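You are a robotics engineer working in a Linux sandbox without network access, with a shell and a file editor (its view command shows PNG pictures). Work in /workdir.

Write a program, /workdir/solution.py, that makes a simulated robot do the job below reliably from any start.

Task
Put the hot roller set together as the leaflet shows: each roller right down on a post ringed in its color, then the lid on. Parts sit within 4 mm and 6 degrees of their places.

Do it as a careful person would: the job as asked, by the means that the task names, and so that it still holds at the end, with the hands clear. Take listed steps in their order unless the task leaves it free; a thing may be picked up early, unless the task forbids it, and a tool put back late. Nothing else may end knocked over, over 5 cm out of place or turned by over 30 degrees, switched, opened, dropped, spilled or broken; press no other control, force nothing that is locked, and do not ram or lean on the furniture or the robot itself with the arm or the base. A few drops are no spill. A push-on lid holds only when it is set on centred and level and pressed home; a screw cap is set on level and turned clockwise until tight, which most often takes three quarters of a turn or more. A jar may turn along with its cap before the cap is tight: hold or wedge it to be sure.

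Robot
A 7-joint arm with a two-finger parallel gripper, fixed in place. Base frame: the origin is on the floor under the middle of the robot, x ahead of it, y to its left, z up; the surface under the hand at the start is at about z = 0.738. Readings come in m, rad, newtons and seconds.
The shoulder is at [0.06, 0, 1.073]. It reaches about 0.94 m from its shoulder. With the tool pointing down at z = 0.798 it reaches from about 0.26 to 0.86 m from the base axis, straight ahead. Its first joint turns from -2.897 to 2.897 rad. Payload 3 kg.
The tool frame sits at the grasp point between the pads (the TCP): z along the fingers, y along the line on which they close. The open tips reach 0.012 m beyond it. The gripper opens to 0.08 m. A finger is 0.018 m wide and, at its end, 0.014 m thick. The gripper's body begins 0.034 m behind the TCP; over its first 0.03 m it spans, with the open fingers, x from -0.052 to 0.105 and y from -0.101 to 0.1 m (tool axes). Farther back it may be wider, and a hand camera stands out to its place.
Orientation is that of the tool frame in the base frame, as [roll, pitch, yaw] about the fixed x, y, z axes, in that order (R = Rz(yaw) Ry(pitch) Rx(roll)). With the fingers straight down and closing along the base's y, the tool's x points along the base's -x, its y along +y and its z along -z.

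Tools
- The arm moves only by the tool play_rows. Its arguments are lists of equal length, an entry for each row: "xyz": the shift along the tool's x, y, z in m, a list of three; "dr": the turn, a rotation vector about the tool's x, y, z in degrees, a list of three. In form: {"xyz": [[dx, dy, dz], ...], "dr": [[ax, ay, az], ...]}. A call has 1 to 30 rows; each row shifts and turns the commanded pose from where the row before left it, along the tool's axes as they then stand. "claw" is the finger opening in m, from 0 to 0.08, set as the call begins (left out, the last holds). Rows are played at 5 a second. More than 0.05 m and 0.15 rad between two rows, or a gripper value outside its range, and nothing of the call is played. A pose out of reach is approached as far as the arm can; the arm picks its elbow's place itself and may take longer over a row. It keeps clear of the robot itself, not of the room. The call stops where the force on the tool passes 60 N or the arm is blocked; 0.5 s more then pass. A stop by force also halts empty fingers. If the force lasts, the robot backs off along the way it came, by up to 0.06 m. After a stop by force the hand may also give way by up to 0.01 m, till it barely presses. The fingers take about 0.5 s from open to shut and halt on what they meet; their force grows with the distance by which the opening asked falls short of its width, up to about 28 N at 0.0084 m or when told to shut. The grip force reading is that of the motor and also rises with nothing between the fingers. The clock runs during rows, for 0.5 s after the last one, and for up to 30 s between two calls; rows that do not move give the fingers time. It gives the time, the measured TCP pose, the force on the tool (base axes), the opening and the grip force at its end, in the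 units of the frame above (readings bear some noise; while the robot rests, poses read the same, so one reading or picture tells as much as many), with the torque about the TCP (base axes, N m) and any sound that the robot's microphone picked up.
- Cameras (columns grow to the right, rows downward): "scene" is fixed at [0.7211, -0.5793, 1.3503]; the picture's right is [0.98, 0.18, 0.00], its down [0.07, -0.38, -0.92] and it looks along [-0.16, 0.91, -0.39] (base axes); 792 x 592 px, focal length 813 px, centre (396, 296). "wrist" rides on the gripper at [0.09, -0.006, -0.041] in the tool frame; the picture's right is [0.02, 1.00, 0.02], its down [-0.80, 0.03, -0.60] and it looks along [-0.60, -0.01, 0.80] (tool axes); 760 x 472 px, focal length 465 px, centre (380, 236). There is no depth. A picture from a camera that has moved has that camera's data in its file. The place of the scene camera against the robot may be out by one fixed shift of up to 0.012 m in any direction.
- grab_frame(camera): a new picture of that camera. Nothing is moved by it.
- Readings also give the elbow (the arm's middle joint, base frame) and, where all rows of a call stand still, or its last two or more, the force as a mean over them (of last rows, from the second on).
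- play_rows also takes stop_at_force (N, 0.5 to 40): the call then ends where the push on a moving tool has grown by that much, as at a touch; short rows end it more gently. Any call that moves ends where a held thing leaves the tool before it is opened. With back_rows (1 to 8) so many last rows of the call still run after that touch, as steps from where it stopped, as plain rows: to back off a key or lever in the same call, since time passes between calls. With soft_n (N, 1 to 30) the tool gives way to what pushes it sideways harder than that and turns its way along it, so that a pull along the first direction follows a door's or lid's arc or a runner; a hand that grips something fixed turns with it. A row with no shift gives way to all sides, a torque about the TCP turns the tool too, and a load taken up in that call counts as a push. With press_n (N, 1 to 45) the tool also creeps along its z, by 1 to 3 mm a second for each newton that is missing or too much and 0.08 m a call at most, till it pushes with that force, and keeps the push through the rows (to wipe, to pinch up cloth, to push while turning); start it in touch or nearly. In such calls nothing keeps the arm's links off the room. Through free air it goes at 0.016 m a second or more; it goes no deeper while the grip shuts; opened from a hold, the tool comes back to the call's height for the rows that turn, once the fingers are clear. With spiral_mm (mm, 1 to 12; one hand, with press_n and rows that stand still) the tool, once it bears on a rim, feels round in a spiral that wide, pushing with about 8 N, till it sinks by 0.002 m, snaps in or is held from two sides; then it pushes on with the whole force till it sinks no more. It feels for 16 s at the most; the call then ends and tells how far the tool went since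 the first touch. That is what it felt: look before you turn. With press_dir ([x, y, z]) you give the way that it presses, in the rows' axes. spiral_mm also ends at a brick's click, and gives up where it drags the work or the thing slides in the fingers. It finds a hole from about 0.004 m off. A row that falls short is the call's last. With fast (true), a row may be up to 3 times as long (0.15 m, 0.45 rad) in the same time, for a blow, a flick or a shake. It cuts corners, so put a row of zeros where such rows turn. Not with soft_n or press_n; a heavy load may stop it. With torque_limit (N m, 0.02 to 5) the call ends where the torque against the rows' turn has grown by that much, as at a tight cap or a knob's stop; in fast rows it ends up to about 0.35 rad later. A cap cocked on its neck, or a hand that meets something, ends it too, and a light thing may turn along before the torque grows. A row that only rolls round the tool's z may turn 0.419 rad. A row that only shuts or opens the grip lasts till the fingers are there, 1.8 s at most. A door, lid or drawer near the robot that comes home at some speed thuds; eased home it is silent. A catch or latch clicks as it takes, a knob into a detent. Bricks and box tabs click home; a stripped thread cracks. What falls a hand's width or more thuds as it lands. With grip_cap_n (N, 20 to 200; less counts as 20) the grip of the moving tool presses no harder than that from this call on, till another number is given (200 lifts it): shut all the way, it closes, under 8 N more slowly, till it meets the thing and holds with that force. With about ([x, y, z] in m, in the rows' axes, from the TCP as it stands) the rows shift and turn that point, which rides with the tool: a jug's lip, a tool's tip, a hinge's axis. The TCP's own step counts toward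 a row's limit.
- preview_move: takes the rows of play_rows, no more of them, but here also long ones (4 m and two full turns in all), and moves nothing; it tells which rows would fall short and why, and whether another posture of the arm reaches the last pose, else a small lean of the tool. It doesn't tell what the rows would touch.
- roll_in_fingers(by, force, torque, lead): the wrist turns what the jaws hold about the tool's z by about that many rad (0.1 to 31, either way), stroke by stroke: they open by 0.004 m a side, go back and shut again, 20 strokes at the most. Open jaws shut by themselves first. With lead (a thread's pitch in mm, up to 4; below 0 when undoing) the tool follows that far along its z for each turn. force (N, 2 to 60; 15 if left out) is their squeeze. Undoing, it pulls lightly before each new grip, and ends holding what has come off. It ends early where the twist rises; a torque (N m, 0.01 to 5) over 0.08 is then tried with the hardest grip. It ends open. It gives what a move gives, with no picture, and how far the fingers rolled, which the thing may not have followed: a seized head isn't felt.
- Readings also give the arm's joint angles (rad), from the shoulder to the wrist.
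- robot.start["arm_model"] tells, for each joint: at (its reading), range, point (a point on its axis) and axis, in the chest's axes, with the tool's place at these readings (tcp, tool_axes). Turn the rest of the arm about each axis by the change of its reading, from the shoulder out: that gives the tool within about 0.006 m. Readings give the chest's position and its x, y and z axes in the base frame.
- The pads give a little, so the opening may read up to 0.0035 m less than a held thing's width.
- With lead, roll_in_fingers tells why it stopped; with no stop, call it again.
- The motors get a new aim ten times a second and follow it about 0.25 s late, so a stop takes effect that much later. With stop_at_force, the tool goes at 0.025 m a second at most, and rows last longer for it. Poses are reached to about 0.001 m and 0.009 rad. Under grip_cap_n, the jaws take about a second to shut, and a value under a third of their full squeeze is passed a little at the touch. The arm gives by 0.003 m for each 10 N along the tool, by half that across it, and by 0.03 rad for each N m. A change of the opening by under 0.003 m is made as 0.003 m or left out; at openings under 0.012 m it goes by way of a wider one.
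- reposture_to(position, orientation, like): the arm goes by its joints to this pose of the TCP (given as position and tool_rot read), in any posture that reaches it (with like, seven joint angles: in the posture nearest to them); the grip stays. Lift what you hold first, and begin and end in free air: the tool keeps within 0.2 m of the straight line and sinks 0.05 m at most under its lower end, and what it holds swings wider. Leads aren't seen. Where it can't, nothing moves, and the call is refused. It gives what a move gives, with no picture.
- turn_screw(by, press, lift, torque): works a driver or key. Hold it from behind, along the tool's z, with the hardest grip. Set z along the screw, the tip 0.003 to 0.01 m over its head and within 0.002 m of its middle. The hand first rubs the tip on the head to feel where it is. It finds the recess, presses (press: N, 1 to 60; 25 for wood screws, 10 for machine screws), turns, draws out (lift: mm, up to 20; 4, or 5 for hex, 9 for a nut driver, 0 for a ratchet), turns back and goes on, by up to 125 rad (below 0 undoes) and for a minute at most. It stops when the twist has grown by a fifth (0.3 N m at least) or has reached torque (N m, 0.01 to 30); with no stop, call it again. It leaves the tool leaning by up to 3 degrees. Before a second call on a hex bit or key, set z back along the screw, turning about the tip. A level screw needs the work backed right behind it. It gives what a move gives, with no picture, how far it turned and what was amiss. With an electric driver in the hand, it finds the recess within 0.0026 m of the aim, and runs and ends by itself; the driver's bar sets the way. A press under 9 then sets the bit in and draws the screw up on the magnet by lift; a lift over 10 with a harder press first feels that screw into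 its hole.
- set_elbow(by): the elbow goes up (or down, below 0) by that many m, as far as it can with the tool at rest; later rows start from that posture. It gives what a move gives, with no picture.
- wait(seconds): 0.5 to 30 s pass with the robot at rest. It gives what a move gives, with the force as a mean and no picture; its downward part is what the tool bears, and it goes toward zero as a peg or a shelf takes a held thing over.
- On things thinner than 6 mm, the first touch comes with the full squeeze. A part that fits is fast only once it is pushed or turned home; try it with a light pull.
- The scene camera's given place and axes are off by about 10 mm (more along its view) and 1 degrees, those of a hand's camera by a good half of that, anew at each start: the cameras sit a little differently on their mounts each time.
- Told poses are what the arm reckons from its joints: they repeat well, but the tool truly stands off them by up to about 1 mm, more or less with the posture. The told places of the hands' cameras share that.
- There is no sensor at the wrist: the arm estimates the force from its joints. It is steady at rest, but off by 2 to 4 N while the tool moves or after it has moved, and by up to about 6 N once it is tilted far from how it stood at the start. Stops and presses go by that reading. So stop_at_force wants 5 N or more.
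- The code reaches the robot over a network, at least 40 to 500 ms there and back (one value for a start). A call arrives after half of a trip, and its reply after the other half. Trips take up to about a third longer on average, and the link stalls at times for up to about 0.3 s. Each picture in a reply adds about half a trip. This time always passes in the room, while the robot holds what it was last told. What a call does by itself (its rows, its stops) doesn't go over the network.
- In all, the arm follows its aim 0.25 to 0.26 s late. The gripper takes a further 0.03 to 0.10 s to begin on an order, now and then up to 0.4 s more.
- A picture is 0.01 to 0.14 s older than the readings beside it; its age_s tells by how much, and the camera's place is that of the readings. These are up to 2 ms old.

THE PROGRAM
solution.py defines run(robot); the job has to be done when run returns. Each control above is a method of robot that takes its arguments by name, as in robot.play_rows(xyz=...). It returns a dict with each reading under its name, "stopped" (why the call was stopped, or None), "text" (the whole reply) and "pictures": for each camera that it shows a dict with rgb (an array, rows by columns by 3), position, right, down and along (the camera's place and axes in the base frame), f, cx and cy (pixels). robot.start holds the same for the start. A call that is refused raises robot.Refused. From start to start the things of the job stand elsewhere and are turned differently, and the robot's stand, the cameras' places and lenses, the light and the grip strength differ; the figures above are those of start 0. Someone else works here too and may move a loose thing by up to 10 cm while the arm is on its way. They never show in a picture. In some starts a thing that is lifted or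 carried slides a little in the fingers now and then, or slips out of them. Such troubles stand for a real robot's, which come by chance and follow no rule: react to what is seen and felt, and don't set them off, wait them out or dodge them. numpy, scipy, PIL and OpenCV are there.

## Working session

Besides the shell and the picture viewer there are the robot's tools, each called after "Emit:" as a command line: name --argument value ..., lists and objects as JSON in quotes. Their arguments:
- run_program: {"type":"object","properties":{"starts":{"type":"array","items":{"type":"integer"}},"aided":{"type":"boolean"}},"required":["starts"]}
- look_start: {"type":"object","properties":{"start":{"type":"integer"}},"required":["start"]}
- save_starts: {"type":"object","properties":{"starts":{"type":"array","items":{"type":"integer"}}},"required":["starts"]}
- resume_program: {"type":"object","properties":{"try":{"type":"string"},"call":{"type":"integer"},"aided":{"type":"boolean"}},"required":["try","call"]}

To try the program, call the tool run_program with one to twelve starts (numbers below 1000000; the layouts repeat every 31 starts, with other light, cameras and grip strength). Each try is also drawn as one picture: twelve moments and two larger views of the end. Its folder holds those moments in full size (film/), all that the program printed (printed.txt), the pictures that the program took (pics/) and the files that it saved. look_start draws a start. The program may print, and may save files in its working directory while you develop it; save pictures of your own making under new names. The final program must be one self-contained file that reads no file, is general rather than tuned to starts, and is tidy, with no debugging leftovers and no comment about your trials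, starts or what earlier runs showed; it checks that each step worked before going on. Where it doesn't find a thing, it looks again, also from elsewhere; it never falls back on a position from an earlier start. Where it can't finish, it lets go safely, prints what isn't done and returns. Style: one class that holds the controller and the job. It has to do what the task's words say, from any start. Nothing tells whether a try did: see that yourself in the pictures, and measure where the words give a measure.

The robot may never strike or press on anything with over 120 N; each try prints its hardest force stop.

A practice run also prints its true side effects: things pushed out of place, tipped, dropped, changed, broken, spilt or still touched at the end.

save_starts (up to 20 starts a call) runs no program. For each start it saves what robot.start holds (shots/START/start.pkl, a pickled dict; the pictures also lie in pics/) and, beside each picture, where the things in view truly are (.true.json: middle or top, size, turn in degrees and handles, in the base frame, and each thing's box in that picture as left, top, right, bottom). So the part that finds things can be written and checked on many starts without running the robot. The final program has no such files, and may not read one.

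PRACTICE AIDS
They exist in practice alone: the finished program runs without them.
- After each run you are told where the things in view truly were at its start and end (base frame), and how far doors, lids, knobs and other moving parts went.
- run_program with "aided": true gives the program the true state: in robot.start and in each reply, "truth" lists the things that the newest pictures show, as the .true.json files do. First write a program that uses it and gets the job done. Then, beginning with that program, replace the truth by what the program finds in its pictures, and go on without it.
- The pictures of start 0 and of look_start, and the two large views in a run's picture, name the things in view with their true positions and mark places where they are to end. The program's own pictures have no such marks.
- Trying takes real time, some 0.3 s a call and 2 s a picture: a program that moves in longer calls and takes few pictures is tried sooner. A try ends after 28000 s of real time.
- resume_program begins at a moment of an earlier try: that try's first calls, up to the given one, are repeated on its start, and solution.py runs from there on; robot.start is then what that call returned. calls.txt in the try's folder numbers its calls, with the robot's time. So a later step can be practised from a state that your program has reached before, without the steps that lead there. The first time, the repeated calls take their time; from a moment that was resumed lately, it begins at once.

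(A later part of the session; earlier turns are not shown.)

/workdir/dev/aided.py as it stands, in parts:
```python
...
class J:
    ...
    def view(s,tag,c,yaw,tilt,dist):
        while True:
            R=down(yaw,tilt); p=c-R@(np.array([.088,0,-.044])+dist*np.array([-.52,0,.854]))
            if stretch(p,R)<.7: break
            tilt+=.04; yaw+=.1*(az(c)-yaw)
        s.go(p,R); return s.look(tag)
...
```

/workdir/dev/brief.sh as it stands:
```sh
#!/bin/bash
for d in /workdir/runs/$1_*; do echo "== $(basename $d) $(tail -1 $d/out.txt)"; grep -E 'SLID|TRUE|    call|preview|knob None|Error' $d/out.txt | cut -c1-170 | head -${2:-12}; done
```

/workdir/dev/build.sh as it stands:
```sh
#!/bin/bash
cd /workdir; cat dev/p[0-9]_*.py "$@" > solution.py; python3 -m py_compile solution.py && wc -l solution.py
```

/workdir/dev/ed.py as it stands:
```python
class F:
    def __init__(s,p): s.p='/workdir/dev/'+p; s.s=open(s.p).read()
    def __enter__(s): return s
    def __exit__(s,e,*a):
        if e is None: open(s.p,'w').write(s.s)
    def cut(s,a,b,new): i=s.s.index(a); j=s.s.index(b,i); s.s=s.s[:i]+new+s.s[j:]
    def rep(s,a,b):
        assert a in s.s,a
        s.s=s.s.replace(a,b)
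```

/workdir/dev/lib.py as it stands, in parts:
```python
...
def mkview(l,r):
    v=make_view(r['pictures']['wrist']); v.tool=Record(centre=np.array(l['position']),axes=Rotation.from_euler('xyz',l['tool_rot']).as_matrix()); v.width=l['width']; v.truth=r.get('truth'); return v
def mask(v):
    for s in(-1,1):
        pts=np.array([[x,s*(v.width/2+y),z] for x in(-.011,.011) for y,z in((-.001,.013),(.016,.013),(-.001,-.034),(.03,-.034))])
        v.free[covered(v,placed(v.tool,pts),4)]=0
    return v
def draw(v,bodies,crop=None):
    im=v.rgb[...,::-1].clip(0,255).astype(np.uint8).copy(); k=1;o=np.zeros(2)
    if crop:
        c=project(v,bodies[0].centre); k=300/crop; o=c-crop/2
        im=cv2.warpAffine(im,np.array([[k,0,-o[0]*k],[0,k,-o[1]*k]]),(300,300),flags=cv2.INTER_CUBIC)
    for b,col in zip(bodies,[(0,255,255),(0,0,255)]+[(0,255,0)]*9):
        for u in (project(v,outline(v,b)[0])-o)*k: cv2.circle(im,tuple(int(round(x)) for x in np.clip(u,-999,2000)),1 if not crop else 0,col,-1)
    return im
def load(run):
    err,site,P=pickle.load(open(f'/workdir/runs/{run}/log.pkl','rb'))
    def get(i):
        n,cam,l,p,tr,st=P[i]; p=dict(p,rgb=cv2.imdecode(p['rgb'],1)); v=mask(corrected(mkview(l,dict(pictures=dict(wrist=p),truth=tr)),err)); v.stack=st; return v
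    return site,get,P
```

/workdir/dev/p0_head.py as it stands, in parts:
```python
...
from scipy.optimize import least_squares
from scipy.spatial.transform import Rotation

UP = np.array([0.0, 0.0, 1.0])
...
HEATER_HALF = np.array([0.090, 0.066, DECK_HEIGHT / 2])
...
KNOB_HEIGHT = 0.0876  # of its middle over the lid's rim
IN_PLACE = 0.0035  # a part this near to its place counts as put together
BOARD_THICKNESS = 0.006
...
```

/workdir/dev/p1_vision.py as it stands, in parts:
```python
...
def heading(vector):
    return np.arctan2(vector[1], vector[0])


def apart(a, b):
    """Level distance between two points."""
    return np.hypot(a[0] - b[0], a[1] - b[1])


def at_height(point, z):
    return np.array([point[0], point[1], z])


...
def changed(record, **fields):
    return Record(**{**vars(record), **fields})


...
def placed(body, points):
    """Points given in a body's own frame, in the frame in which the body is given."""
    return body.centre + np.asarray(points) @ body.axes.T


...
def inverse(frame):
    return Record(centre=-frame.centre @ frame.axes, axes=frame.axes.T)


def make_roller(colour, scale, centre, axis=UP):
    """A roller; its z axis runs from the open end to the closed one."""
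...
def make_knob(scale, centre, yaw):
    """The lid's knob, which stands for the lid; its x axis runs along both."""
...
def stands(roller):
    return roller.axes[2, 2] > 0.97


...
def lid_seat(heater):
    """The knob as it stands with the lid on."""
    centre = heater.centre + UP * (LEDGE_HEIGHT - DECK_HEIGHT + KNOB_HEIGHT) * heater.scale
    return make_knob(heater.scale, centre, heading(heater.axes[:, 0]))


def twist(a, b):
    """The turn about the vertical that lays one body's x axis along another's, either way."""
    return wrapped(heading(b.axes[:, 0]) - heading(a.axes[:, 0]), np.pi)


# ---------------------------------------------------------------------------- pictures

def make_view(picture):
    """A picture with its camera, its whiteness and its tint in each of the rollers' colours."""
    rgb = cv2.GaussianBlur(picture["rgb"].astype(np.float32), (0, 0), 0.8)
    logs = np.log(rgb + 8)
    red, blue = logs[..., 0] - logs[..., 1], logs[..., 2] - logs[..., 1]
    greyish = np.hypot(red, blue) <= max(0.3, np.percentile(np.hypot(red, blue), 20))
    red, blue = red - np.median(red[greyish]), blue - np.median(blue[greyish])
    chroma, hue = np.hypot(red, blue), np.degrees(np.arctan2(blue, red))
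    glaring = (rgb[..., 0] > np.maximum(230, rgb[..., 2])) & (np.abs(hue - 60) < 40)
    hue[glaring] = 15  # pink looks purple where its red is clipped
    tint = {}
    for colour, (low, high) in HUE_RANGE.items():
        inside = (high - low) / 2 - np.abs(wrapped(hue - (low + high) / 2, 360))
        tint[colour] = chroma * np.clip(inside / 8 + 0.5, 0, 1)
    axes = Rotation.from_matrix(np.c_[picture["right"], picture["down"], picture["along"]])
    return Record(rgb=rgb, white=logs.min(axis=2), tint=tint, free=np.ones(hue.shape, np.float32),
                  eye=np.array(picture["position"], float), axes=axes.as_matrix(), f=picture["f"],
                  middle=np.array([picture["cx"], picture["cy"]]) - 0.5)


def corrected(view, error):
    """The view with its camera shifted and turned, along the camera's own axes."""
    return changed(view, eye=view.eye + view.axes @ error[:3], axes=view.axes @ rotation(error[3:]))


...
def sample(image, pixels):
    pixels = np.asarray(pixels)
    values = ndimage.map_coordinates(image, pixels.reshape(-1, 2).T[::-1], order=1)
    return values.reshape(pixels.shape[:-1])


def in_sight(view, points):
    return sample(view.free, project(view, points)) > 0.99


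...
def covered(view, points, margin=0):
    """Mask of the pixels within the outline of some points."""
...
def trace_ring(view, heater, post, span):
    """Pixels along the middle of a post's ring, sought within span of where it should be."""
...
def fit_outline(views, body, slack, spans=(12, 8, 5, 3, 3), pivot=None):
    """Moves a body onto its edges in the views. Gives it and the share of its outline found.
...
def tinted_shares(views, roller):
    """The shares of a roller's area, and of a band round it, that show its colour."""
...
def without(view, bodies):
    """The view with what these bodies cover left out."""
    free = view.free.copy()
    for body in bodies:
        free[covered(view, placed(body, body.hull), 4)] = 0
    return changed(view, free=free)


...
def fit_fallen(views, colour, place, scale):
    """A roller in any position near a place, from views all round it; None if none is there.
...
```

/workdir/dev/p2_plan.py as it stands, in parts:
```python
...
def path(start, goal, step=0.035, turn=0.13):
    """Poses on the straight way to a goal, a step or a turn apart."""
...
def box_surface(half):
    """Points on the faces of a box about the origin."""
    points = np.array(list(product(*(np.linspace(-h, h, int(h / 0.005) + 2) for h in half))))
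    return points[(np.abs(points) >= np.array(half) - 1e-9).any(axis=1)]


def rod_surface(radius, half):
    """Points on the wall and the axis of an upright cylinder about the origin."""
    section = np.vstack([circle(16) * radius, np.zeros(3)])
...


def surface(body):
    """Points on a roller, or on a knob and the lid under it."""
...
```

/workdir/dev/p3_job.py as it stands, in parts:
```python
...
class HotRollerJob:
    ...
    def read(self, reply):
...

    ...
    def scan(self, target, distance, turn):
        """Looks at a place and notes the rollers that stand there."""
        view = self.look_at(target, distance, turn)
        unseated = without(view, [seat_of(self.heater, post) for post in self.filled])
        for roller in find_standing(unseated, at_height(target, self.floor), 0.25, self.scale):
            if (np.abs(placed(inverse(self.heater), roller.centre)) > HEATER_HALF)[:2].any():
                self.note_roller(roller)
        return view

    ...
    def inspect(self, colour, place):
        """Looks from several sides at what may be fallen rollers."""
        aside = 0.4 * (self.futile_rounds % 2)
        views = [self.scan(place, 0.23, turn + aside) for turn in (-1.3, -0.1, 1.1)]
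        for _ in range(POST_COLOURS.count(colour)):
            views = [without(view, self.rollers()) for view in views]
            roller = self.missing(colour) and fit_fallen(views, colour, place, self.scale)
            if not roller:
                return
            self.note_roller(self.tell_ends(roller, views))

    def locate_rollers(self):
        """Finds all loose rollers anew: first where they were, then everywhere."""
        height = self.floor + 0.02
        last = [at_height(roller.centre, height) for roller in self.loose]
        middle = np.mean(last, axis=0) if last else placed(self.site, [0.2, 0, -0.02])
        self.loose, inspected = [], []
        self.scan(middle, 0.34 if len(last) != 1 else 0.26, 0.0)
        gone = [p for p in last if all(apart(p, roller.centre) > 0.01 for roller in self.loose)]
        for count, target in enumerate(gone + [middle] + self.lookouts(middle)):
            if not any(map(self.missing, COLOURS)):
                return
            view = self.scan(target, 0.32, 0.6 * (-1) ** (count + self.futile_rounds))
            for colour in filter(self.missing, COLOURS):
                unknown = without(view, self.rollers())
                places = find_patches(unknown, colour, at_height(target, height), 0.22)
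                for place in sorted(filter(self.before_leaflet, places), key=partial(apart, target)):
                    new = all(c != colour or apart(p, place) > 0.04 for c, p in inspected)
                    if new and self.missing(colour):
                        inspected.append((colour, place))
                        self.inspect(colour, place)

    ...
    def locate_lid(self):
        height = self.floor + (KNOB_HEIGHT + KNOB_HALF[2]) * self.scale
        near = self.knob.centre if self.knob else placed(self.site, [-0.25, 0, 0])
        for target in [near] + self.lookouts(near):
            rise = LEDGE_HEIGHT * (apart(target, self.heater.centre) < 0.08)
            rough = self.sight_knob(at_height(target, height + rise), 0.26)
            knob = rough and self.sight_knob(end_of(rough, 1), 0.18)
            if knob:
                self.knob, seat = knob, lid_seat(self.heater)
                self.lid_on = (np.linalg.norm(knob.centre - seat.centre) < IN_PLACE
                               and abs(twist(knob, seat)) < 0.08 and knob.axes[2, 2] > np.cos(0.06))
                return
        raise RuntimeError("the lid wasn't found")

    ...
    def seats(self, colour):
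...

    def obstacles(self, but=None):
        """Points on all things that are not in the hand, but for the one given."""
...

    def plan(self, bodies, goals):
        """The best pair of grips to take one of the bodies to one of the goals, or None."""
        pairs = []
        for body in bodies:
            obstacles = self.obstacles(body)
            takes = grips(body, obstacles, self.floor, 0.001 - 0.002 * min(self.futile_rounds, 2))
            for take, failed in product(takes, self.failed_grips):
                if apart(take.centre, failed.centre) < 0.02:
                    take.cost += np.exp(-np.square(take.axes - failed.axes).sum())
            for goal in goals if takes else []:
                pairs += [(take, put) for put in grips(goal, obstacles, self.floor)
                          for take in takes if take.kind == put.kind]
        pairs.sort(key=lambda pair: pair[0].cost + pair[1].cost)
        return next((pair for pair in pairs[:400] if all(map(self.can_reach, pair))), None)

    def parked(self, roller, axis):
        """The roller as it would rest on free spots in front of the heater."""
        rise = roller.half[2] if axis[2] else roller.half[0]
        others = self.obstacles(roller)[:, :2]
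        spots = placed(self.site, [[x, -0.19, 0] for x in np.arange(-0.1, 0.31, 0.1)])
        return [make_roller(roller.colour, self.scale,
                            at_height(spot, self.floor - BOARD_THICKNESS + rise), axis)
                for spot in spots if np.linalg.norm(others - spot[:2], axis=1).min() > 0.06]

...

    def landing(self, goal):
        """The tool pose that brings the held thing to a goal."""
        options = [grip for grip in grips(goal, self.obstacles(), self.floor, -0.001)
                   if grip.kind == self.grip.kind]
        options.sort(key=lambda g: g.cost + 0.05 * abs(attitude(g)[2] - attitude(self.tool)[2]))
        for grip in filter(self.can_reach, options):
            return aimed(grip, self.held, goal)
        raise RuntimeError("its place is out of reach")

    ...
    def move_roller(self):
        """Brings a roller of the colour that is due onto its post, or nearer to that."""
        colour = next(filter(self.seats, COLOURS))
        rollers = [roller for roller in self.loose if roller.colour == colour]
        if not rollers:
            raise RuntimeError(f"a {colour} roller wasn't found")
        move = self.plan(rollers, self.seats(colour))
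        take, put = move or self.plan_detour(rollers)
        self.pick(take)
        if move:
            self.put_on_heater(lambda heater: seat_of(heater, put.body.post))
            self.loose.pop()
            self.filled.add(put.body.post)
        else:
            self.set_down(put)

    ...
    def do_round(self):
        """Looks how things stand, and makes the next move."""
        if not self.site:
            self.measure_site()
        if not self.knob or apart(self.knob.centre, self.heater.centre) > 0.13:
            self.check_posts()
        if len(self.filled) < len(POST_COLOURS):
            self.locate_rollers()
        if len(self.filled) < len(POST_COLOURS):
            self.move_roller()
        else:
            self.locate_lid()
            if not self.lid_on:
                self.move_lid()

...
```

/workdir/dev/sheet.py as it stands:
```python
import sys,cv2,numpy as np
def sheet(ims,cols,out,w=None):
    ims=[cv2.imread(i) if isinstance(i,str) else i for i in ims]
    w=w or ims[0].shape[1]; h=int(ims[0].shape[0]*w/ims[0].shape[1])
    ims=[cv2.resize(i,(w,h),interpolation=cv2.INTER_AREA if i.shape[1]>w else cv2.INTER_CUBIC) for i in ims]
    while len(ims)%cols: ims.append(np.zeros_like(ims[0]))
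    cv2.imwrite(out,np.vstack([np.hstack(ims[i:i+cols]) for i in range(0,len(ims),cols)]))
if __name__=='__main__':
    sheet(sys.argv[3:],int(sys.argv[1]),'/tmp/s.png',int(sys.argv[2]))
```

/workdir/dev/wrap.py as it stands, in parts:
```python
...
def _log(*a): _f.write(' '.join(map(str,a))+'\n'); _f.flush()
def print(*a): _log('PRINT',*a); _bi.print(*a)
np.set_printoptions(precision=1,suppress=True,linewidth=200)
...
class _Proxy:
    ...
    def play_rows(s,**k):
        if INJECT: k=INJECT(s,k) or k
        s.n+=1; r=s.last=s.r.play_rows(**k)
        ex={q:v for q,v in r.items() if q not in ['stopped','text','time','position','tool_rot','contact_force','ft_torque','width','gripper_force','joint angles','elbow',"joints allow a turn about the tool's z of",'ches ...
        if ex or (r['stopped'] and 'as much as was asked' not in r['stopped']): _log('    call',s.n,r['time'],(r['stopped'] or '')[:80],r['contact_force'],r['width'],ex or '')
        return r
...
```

Emit:
run_program --starts '[1,8,16,19]' --aided true

```text
start 1: the program ran to its end; ended at 2509 s after 1167 calls; force stops 0; side effects: none; picture: runs/011_start1/film.png
truly, at the start (base frame, m): small pink roller middle [0.558, 0.359, 0.779], turned 38.0 degrees; small pink roller middle [0.697, 0.324, 0.779], turned -178.0 degrees; medium teal roller middle [0.791, 0.341, 0.779], turned -110.0 degrees; medium teal roller middle [0.615, 0.447, 0.779], turned -70.0 degrees; large purple roller middle [0.634, 0.268, 0.779], turned 97.0 degrees; large purple roller middle [0.668, 0.469, 0.779], turned -167.0 degrees; heater lid middle [0.32, 0.671, 0.796], turned 32.0 degrees; roller heater middle [0.493, 0.509, 0.793], turned -46.0 degrees; roller board middle [0.5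, 0.515, 0.746], turned -46.0 degrees
truly, at the end (base frame, m): small pink roller middle [0.477, 0.544, 0.807], turned -52.0 degrees; small pink roller middle [0.434, 0.527, 0.824], turned -16.0 degrees; medium teal roller middle [0.791, 0.341, 0.779], turned -110.0 degrees; medium teal roller middle [0.615, 0.447, 0.779], turned -70.0 degrees; large purple roller middle [0.634, 0.268, 0.779], turned 97.0 degrees; large purple roller middle [0.668, 0.469, 0.779], turned -167.0 degrees; heater lid middle [0.32, 0.671, 0.796], turned 32.0 degrees; roller heater middle [0.493, 0.508, 0.793], turned -46.0 degrees; roller board middle [0.5, 0.515, 0.746], turned -46.0 degrees; roller leaflet middle [0.718, 0.689, 0.875], turned -46.0 degrees
Setback: it slipped out of the fingers.
Setback: the hand met something on its way down.
Setback: it slipped out of the fingers.
Setback: no pink roller can be gripped.
Setback: no pink roller can be gripped.
Setback: no pink roller can be gripped.
Setback: it slipped out of the fingers.
Setback: no pink roller can be gripped.
Setback: no pink roller can be gripped.
Setback: no pink roller can be gripped.
Setback: no pink roller can be gripped.
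Setback: no pink roller can be gripped.
Setback: no pink roller can be gripped.
Setback: no pink roller can be gripped.
Setback: no pink roller can be gripped.
Setback: no pink roller can be gripped.
Setback: no pink roller can be gripped.
Setback: no pink roller can be gripped.
Setback: no pink roller can be gripped.
Setback: no pink roller can be gripped.
Setback: no pink roller can be gripped.
Setback: no pink roller can be gripped.
Setback: no pink roller can be gripped.
Not done. Not in place: a pink roller, a teal roller, a teal roller, a purple roller, a purple roller, the lid.

start 8: the program ran to its end; ended at 547 s after 306 calls; force stops 0; side effects: none; picture: runs/011_start8/film.png
truly, at the start (base frame, m): small pink roller middle [0.446, 0.403, 0.785], turned -84.0 degrees; small pink roller middle [0.597, 0.359, 0.785], turned -179.0 degrees; medium teal roller middle [0.646, 0.453, 0.785], turned -12.0 degrees; medium teal roller middle [0.509, 0.468, 0.785], turned -22.0 degrees; large purple roller middle [0.513, 0.297, 0.785], turned 49.0 degrees; large purple roller middle [0.619, 0.494, 0.785], turned 168.0 degrees; heater lid middle [0.203, 0.76, 0.803], turned 134.0 degrees; roller heater middle [0.405, 0.582, 0.801], turned -47.0 degrees
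truly, at the end (base frame, m): small pink roller middle [0.344, 0.603, 0.833], turned -69.0 degrees; small pink roller middle [0.326, 0.736, 0.767], turned 8.0 degrees; medium teal roller middle [0.646, 0.453, 0.785], turned -12.0 degrees; medium teal roller middle [0.509, 0.468, 0.785], turned -22.0 degrees; large purple roller middle [0.513, 0.297, 0.785], turned 49.0 degrees; large purple roller middle [0.619, 0.494, 0.785], turned 168.0 degrees; heater lid middle [0.203, 0.76, 0.803], turned 134.0 degrees; roller heater middle [0.405, 0.582, 0.801], turned -47.0 degrees; roller board middle [0.412, 0.589, 0.751], turned -47.0 degrees; roller leaflet middle [0.618, 0.758, 0.88], turned -49.0 degrees
Setback: it slipped out of the fingers.
Setback: it is no longer where it was seen.
Setback: it slipped out of the fingers.
Setback: it is no longer where it was seen.
Setback: it is no longer where it was seen.
Setback: the hand met something on its way down.
Setback: it is no longer where it was seen.
Setback: the hand met something on its way down.
Not done. Not in place: a pink roller, a teal roller, a teal roller, a purple roller, a purple roller, the lid.

start 16: the program ran to its end; ended at 725 s after 389 calls; force stops 0; side effects: none; picture: runs/011_start16/film.png
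truly, at the start (base frame, m): small pink roller middle [0.495, 0.351, 0.781], turned 166.0 degrees; small pink roller middle [0.638, 0.298, 0.781], turned -45.0 degrees; medium teal roller middle [0.725, 0.374, 0.781], turned 156.0 degrees; medium teal roller middle [0.558, 0.398, 0.781], turned -107.0 degrees; large purple roller middle [0.579, 0.305, 0.781], turned 47.0 degrees; large purple roller middle [0.624, 0.51, 0.781], turned -172.0 degrees; heater lid middle [0.266, 0.779, 0.799], turned -112.0 degrees
truly, at the end (base frame, m): small pink roller middle [0.445, 0.596, 0.828], turned -149.0 degrees; small pink roller middle [0.4, 0.556, 0.828], turned -45.0 degrees; medium teal roller middle [0.433, 0.517, 0.828], turned -47.0 degrees; medium teal roller middle [0.743, 0.457, 0.763], turned -170.0 degrees; large purple roller middle [0.579, 0.305, 0.781], turned 47.0 degrees; large purple roller middle [0.379, 0.333, 0.776], turned -173.0 degrees; heater lid middle [0.266, 0.779, 0.799], turned -112.0 degrees; roller heater middle [0.459, 0.533, 0.797], turned -49.0 degrees; roller board middle [0.466, 0.539, 0.747], turned -49.0 degrees
Setback: it slipped out of the fingers.
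Setback: it slipped out of the fingers.
Setback: it slipped out of the fingers.
Setback: no teal roller can be gripped.
Setback: no teal roller can be gripped.
Setback: no teal roller can be gripped.
Setback: no teal roller can be gripped.
Setback: no teal roller can be gripped.
Setback: no teal roller can be gripped.
Not done. Not in place: a teal roller, a purple roller, a purple roller, the lid.

start 19: the program ran to its end; ended at 1376 s after 661 calls; force stops 0; side effects: roller small on the floor; picture: runs/011_start19/film.png
truly, at the start (base frame, m): small pink roller middle [0.486, 0.44, 0.767], turned 65.0 degrees; small pink roller middle [0.646, 0.408, 0.767], turned 126.0 degrees; medium teal roller middle [0.701, 0.485, 0.767], turned 35.0 degrees; medium teal roller middle [0.535, 0.491, 0.767], turned -179.0 degrees; large purple roller middle [0.565, 0.378, 0.767], turned -104.0 degrees; large purple roller middle [0.627, 0.544, 0.767], turned -47.0 degrees; heater lid middle [0.218, 0.761, 0.783], turned 48.0 degrees
truly, at the end (base frame, m): small pink roller middle [0.358, 0.628, 0.811], turned 145.0 degrees; medium teal roller middle [0.701, 0.485, 0.767], turned 35.0 degrees; medium teal roller middle [0.535, 0.491, 0.767], turned -179.0 degrees; large purple roller middle [0.496, 0.448, 0.767], turned -130.0 degrees; large purple roller middle [0.627, 0.544, 0.767], turned -47.0 degrees; heater lid middle [0.218, 0.761, 0.783], turned 48.0 degrees; coral towel middle [0.778, 0.215, 0.752], its own corners [[0.669, 0.265, 0.737], [0.719, 0.162, 0.737], [0.791, 0.064, 0.738], [0.705, 0.274, 0.773]], 29% lying open
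Setback: it slipped out of the fingers.
Setback: it slipped out of the fingers.
Setback: it slipped out of the fingers.
Setback: it is no longer where it was seen.
Setback: a pink roller wasn't found.
Setback: a pink roller wasn't found.
Setback: a pink roller wasn't found.
Setback: a pink roller wasn't found.
Setback: it is no longer where it was seen.
Setback: it is no longer where it was seen.
Not done. Not in place: a pink roller, a teal roller, a teal roller, a purple roller, a purple roller, the lid.
```

```bash
cd /workdir && dev/brief.sh 011 6 | cut -c1-150
```

```text
== 011_start1 cpu 151 time 2509 calls 1167 pics 437
178/p62 t352 check_hold  TRUE [-2.8 -0.1  1.3] tilt 1
207/p72 t414 check_hold SLID [ 0.7 -0.   4.2] [0.  0.3 0. ] TRUE [1.1 0.1 1.1] tilt 0
348/p124 t722 check_hold  TRUE [-1.4  0.3 -2.5] tilt 2
522/p192 t1107 check_hold  TRUE [-3.2 -0.2  0.7] tilt 1
625/p231 t1332 check_hold  TRUE [-3.  -0.5  0.9] tilt 0
726/p270 t1552 check_hold  TRUE [-3.4 -0.7  1.2] tilt 0
== 011_start16 cpu 56 time 725 calls 389 pics 141
== 011_start19 cpu 86 time 1376 calls 661 pics 292
    call 140 272.7  [0.2, 0.8, -1.2] 0.012 {'heard': 'thud'}
== 011_start8 cpu 39 time 547 calls 306 pics 115
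```

```bash
cd /workdir && for s in 8 19; do grep -B2 'no longer' runs/011_start$s/out.txt | grep -v '^--\|PRINT' | sed 's/locate_rollers.*pink/pink/; s/; grip.*//' | cut -c1-110; done; grep -A1 INJ runs/011_start19/out.txt | grep -v '^--\|PRINT' | cut -c1-100; grep locate_rollers runs/011_start1/out.txt | tail -1| sed 's/locate_rollers.*pink/pink/';  grep locate_rollers runs/011_start16/out.txt | tail -1| sed 's/locate_rollers.*teal/teal/'; cat > /tmp/a.py <<'EOF'
import sys,re; sys.path.insert(0,'dev')
from lib import *
ims=[]
for run in('011_start8','011_start19'):
    H,get,P=load(run); ims+=[draw(get(int(i)+1),[]) for i in re.findall(r'/p(\d+) t\d+ plan.*\nPRINT Setback: it is no',open(f'runs/{run}/out.txt').read())][:3]
for run in('011_start1','011_start16'):
    H,get,P=load(run); ims+=[draw(get(-2),[])]
sheet(ims,4,'/tmp/s.png',380)
EOF
python3 /tmp/a.py
```

```text
77/p28 t129 pink [455.  -82.    6.4] axis [ 59.7 -55.4  58. ]
79/p28 t129 plan grip k14 [462.1 -88.6  17. ] lean [  0.  -24.5] psi 73 cost 0.22
176/p61 t304 plan None
178/p61 t304 plan grip k67 [-167.3   46.2   19.7] lean [-0.4  0. ] psi -63 cost 1.22
196/p69 t342 pink [455.4 -84.1   6.8] axis [ 59.1 -55.1  58.9]
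198/p69 t342 plan grip k4 [462.  -91.2  17.5] lean [12.4 22.6] psi -96 cost 0.45
277/p104 t494 plan None
279/p104 t494 plan grip k67 [-166.6   47.2   19.7] lean [-0.3  0. ] psi -63 cost 2.23
235/p96 t479 plan None
237/p96 t479 plan grip k0 [268.  -65.2  45.1] lean [0. 0.] psi 8 cost 0.01
634/p282 t1325 plan None
636/p282 t1325 plan grip k9 [447.6 -77.4   6. ] lean [0. 6.] psi 74 cost 0.05
654/p290 t1360 plan None
656/p290 t1360 plan grip k19 [448.6 -78.6   5.7] lean [ 0.  -5.2] psi -101 cost 0.05
INJ drop pink 6 17 [233.7   6.  110. ]
INJ drop pink 7 13 [ 74.7 -59.1 128.3]
INJ drop pink 17 30 [  99.5 -136.9  150.5]
1153/p434 t2483 pink [ 199.3 -188.5   27.6]
387/p140 t722 teal [242.6 165.8  12.8] axis [-90.   42.6  -9. ]; purple [  99.6 -191.1   27.6]
```

View /tmp/s.png

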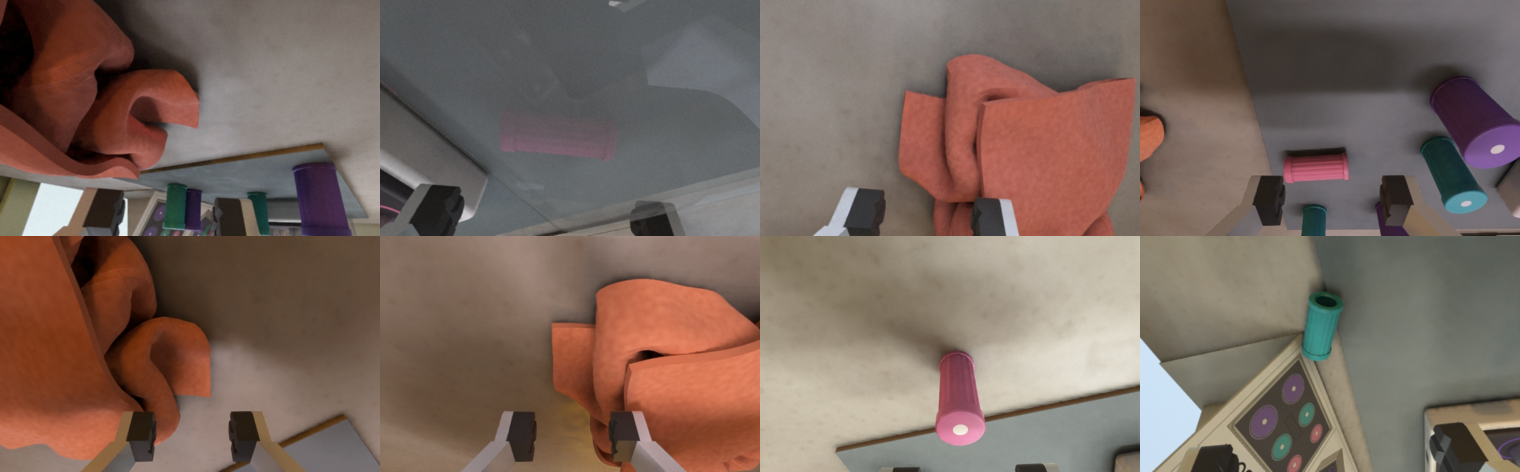

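```bash
cd /workdir && cat > /tmp/a.py <<'EOF'
import sys,re,os; sys.path.insert(0,'dev')
from lib import *
def hue(V,r):
    out=[]
    for v in V:
        logs=np.log(v.rgb+8); red,blue=logs[...,0]-logs[...,1],logs[...,2]-logs[...,1]; g=np.hypot(red,blue)<=max(.3,np.percentile(np.hypot(red,blue),20)); red=red-np.median(red[g]); blue=blue-np.median(blue[g])
        m=covered(v,placed(r,r.hull))&(v.tint['pink']>.22); out.append(np.degrees(np.arctan2(blue,red))[m])
    return np.percentile(np.concatenate(out),[10,50])
G=[];B=[];S=[]
for d in sorted(glob.glob('runs/01[01]_*')):
    H,get,P=load(os.path.basename(d))
    for m in list(re.finditer(r'/p(\d+) t\d+ inspect (pink); \[(.*?)\]',open(d+'/out.txt').read()))[:7]:
        i=int(m[1]); place=placed(H,np.array(m[3].split(),float)/1000)
        V=[get(k) for k in range(i-2,i+1)]; T={tuple(np.round(x['centre'],2)):x for v in V for x in v.truth if x['name'].endswith('roller')}.values()
        W=[without(v,[make_roller(x['name'].split()[1],H.scale,np.array(x['centre'])) for x in T if x['tilt']<5]) for v in V]; r=fit_fallen(W,'pink',place,H.scale)
        if r: (G if any(apart(x['centre'],r.centre)<.01 for x in T) else B).append(np.r_[hue(W,r),fit_outline(W,r,[1e-5]*6,(3,))[1]*100,tinted_shares(W,r)*100])
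print('good',len(G),np.min(G,0),np.max(G,0)); print('bad',len(B),np.min(B,0),np.max(B,0))
for f,(err,H) in pickle.load(open('dev/cal.pkl','rb')).items():
    for t,l,r in pickle.load(open(f,'rb'))[:7]:
        v=mask(corrected(mkview(l,r),err))
        S+=[hue([v],make_roller('pink',H.scale,np.array(x['centre']))) for x in v.truth if 'pink' in x['name'] and in_sight(v,np.array([x['centre']]))[0]]
print('standing',np.percentile(S,[0,5,50],axis=0).T)
EOF
python3 /tmp/a.py; grep 'locate_rollers' runs/011_start1/out.txt | tail -3 | grep -o 'pink[^;]*axis[^;]*' | tail -1
```

```text
good 25 [-14.1  24.   73.   76.5   0. ] [25.8 34.6 99.6 95.5 32.2]
bad 2 [-17.5 -10.5  64.8  90.5  40.4] [-14.   -8.8  71.5  92.8  41.2]
standing [[-4.9  3.  16. ]
 [15.7 18.  25.4]]
pink [-36.8  13.5  58.1] axis [ 9.7 99.5 -0.1]
```

```bash
cd /workdir && cat > /tmp/a.py <<'EOF'
import sys,re,os; sys.path.insert(0,'dev')
from lib import *
def hues(v):
    logs=np.log(v.rgb+8); red,blue=logs[...,0]-logs[...,1],logs[...,2]-logs[...,1]; g=np.hypot(red,blue)<=max(.3,np.percentile(np.hypot(red,blue),20)); red=red-np.median(red[g]); blue=blue-np.median(blue[g])
    return np.degrees(np.arctan2(blue,red))
R=[];T=[];Hd=[]
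for f,(err,H) in pickle.load(open('dev/cal.pkl','rb')).items():
    for k,(t,l,r) in enumerate(pickle.load(open(f,'rb'))[:17]):
        v=mask(corrected(mkview(l,r),err)); h=hues(v)
        if t in('survey','heater'):
            for p in(0,1):
                px=trace_ring(v,H,p,.004)
                if len(px): R.append(np.median(sample(h,px)))
        for x in v.truth:
            if 'towel' in x['name'] or 'pink' in x['name']:
                m=covered(v,placed(Record(centre=np.array(x['centre']),axes=np.eye(3)),box_surface([.05,.05,.01]) if 'towel' in x['name'] else rod_surface(.012,.03)))&(v.tint['pink']>.22)
                if m.sum()>500: (T if 'towel' in x['name'] else Hd).append(np.percentile(h[m],[25,50,75]))
print('ring',np.percentile(R,[0,2,10,50]),'towel',len(T),np.percentile(T,[0,50,100],axis=0).T,'roller',np.percentile(Hd,[0,1,5,50],axis=0).T)
EOF
python3 /tmp/a.py
```

```text
ring [14.6 17.4 20.3 28.4] towel 27 [[-24.7 -17.   -4.7]
 [-23.9 -16.1  -3.5]
 [-22.9 -15.   -1.8]] roller [[-8.6 -4.6 -0.4 17.5]
 [-6.1 -1.2  5.5 22.4]
 [ 1.3  3.4 10.3 25.1]]
```

```bash
cd /workdir && python3 - <<'EOF'
import sys; sys.path.insert(0,'dev')
from ed import F
with F('p1_vision.py') as f:
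    f.rep('''    return Record(rgb=rgb, white=logs.min(axis=2), tint=tint, free=np.ones(hue.shape, np.float32),
                  eye=np.array(picture["position"], float), axes=axes.as_matrix(), f=picture["f"],
                  middle=np.array([picture["cx"], picture["cy"]]) - 0.5)
''','''    return Record(rgb=rgb, white=logs.min(axis=2), hue=hue, tint=tint,
                  free=np.ones(hue.shape, np.float32), eye=np.array(picture["position"], float),
                  axes=axes.as_matrix(), f=picture["f"],
                  middle=np.array([picture["cx"], picture["cy"]]) - 0.5)


def strictly_pink(view):
    """The view with orange reds, which pink only takes on in the shade, not counted as pink."""
    return changed(view, tint={**view.tint, "pink": view.tint["pink"] * (view.hue > 6)})
''')
with F('p3_job.py') as f:
    f.rep("            views = [without(view, self.rollers()) for view in views]","            views = [strictly_pink(without(view, self.rollers())) for view in views]")
    f.rep("unknown = without(view, self.rollers())","unknown = strictly_pink(without(view, self.rollers()))")
    f.cut("        rollers = [roller for roller in self.loose if roller.colour == colour]","        take, put = move",'''        due = [roller for roller in self.loose if roller.colour == colour]
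        if not due:
            raise RuntimeError(f"a {colour} roller wasn't found")
        rollers = ([roller for roller in self.loose if over_heater(self.heater, roller.centre)]
                   or [roller for roller in due if not stands(roller)] or due)
        if self.futile_rounds or rollers is not due:
            with suppress(RuntimeError):
                self.locate_lid()
        move = self.plan([r for r in rollers if r.colour == colour], self.seats(colour))
''')
    f.rep("            if (np.abs(placed(inverse(self.heater), roller.centre)) > HEATER_HALF)[:2].any():","            if not over_heater(self.heater, roller.centre):")
    f.cut("    def parked(","    def landing(",'''    def parked(self, body, lying=False):
        """A roller or the lid as it would rest on free spots of the table before the board."""
        along, table = self.site.axes[:, 0], self.floor - BOARD_THICKNESS
        spots = placed(self.site, [[x, -0.2, 0] for x in np.arange(-0.3, 0.31, 0.1)])
        if not body.colour:
            goals = [make_knob(self.scale, at_height(spot, table + KNOB_HEIGHT * self.scale),
                               heading(along)) for spot in spots]
        else:
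            height = table + body.half[0 if lying else 2]
            goals = [make_roller(body.colour, self.scale, at_height(spot, height), axis)
                     for spot in spots[2:] for axis in ([along, -along] if lying else [UP])]
        others = KDTree(self.obstacles(body))
        return [goal for goal in goals if others.query(surface(goal))[0].min() > 0.035]

    def plan_detour(self, rollers):
        """A move that helps where none of the rollers can go straight onto its post.

        That is to stand one up, else to lay it where there is room for that, else to
        set aside what is in its way.
        """
        others = (self.rollers() if self.futile_rounds > 1 else self.loose) + [self.knob]
        gaps = [(min(apart(point, roller.centre) for point in surface(other) for roller in rollers),
                 other) for other in others if other and all(other is not r for r in rollers)]
        in_the_way = [other for gap, other in sorted(gaps, key=lambda pair: pair[0]) if gap < 0.115]
        for body, lying in product(rollers + in_the_way, (False, True)):
            move = self.plan([body], self.parked(body, lying))
            if move:
                return move
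        raise RuntimeError(f"no {rollers[0].colour} roller can be gripped")

''')
    f.rep("        pairs.sort(key=lambda pair: pair[0].cost + pair[1].cost)","        pairs.sort(key=lambda p: p[0].cost + p[1].cost + 0.2 * apart(p[0].centre, p[1].centre))")
    f.rep('''                self.knob, seat = knob, lid_seat(self.heater)
                self.lid_on = (np.linalg.norm(knob.centre - seat.centre) < IN_PLACE
                               and abs(twist(knob, seat)) < 0.08 and knob.axes[2, 2] > np.cos(0.06))
''','''                self.knob = knob
''')
    f.rep('''            self.locate_lid()
            if not self.lid_on:''','''            self.locate_lid()
            self.lid_on = lid_is_on(self.heater, self.knob)
            if not self.lid_on:''')
with F('p1_vision.py') as f:
    f.rep('''# ---------------------------------------------------------------------------- pictures''','''def lid_is_on(heater, knob):
    seat = lid_seat(heater)
    return (np.linalg.norm(knob.centre - seat.centre) < IN_PLACE
            and abs(twist(knob, seat)) < 0.08 and knob.axes[2, 2] > np.cos(0.08))


def over_heater(heater, point):
    return (np.abs(placed(inverse(heater), point)) < HEATER_HALF * heater.scale)[:2].all()


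# ---------------------------------------------------------------------------- pictures''')
with F('p0_head.py') as f:
    f.rep("from scipy.spatial.transform","from scipy.spatial import KDTree\nfrom scipy.spatial.transform")
with F('wrap.py') as f:
    f.rep("r['contact_force'],r['width'],ex or '')","r['width'],ex or '',_stack,s.job.site and placed(inverse(s.job.site),r['position'])*1000)")
    f.rep("def print(*a): _log('PRINT',*a); _bi.print(*a)","def print(*a): _log('PRINT',*a)")
    f.rep("(r['stopped'] or '')[:80]","(r['stopped'] or '')[11:48]")
EOF
cat > dev/brief.sh <<'EOF'
#!/bin/bash
for d in /workdir/runs/$1_*; do echo "== $(basename $d) $(tail -1 $d/out.txt) $(grep -c 'PRINT Done' $d/out.txt)"; grep -E 'PRINT (S|N)|SLID|TRUE|    call|preview|knob None|Error' $d/out.txt | grep -v slipped | uniq | cut -c1-150 | head -${2:-8}; done
EOF
dev/build.sh dev/wrap.py
```

```text
1422 solution.py
```

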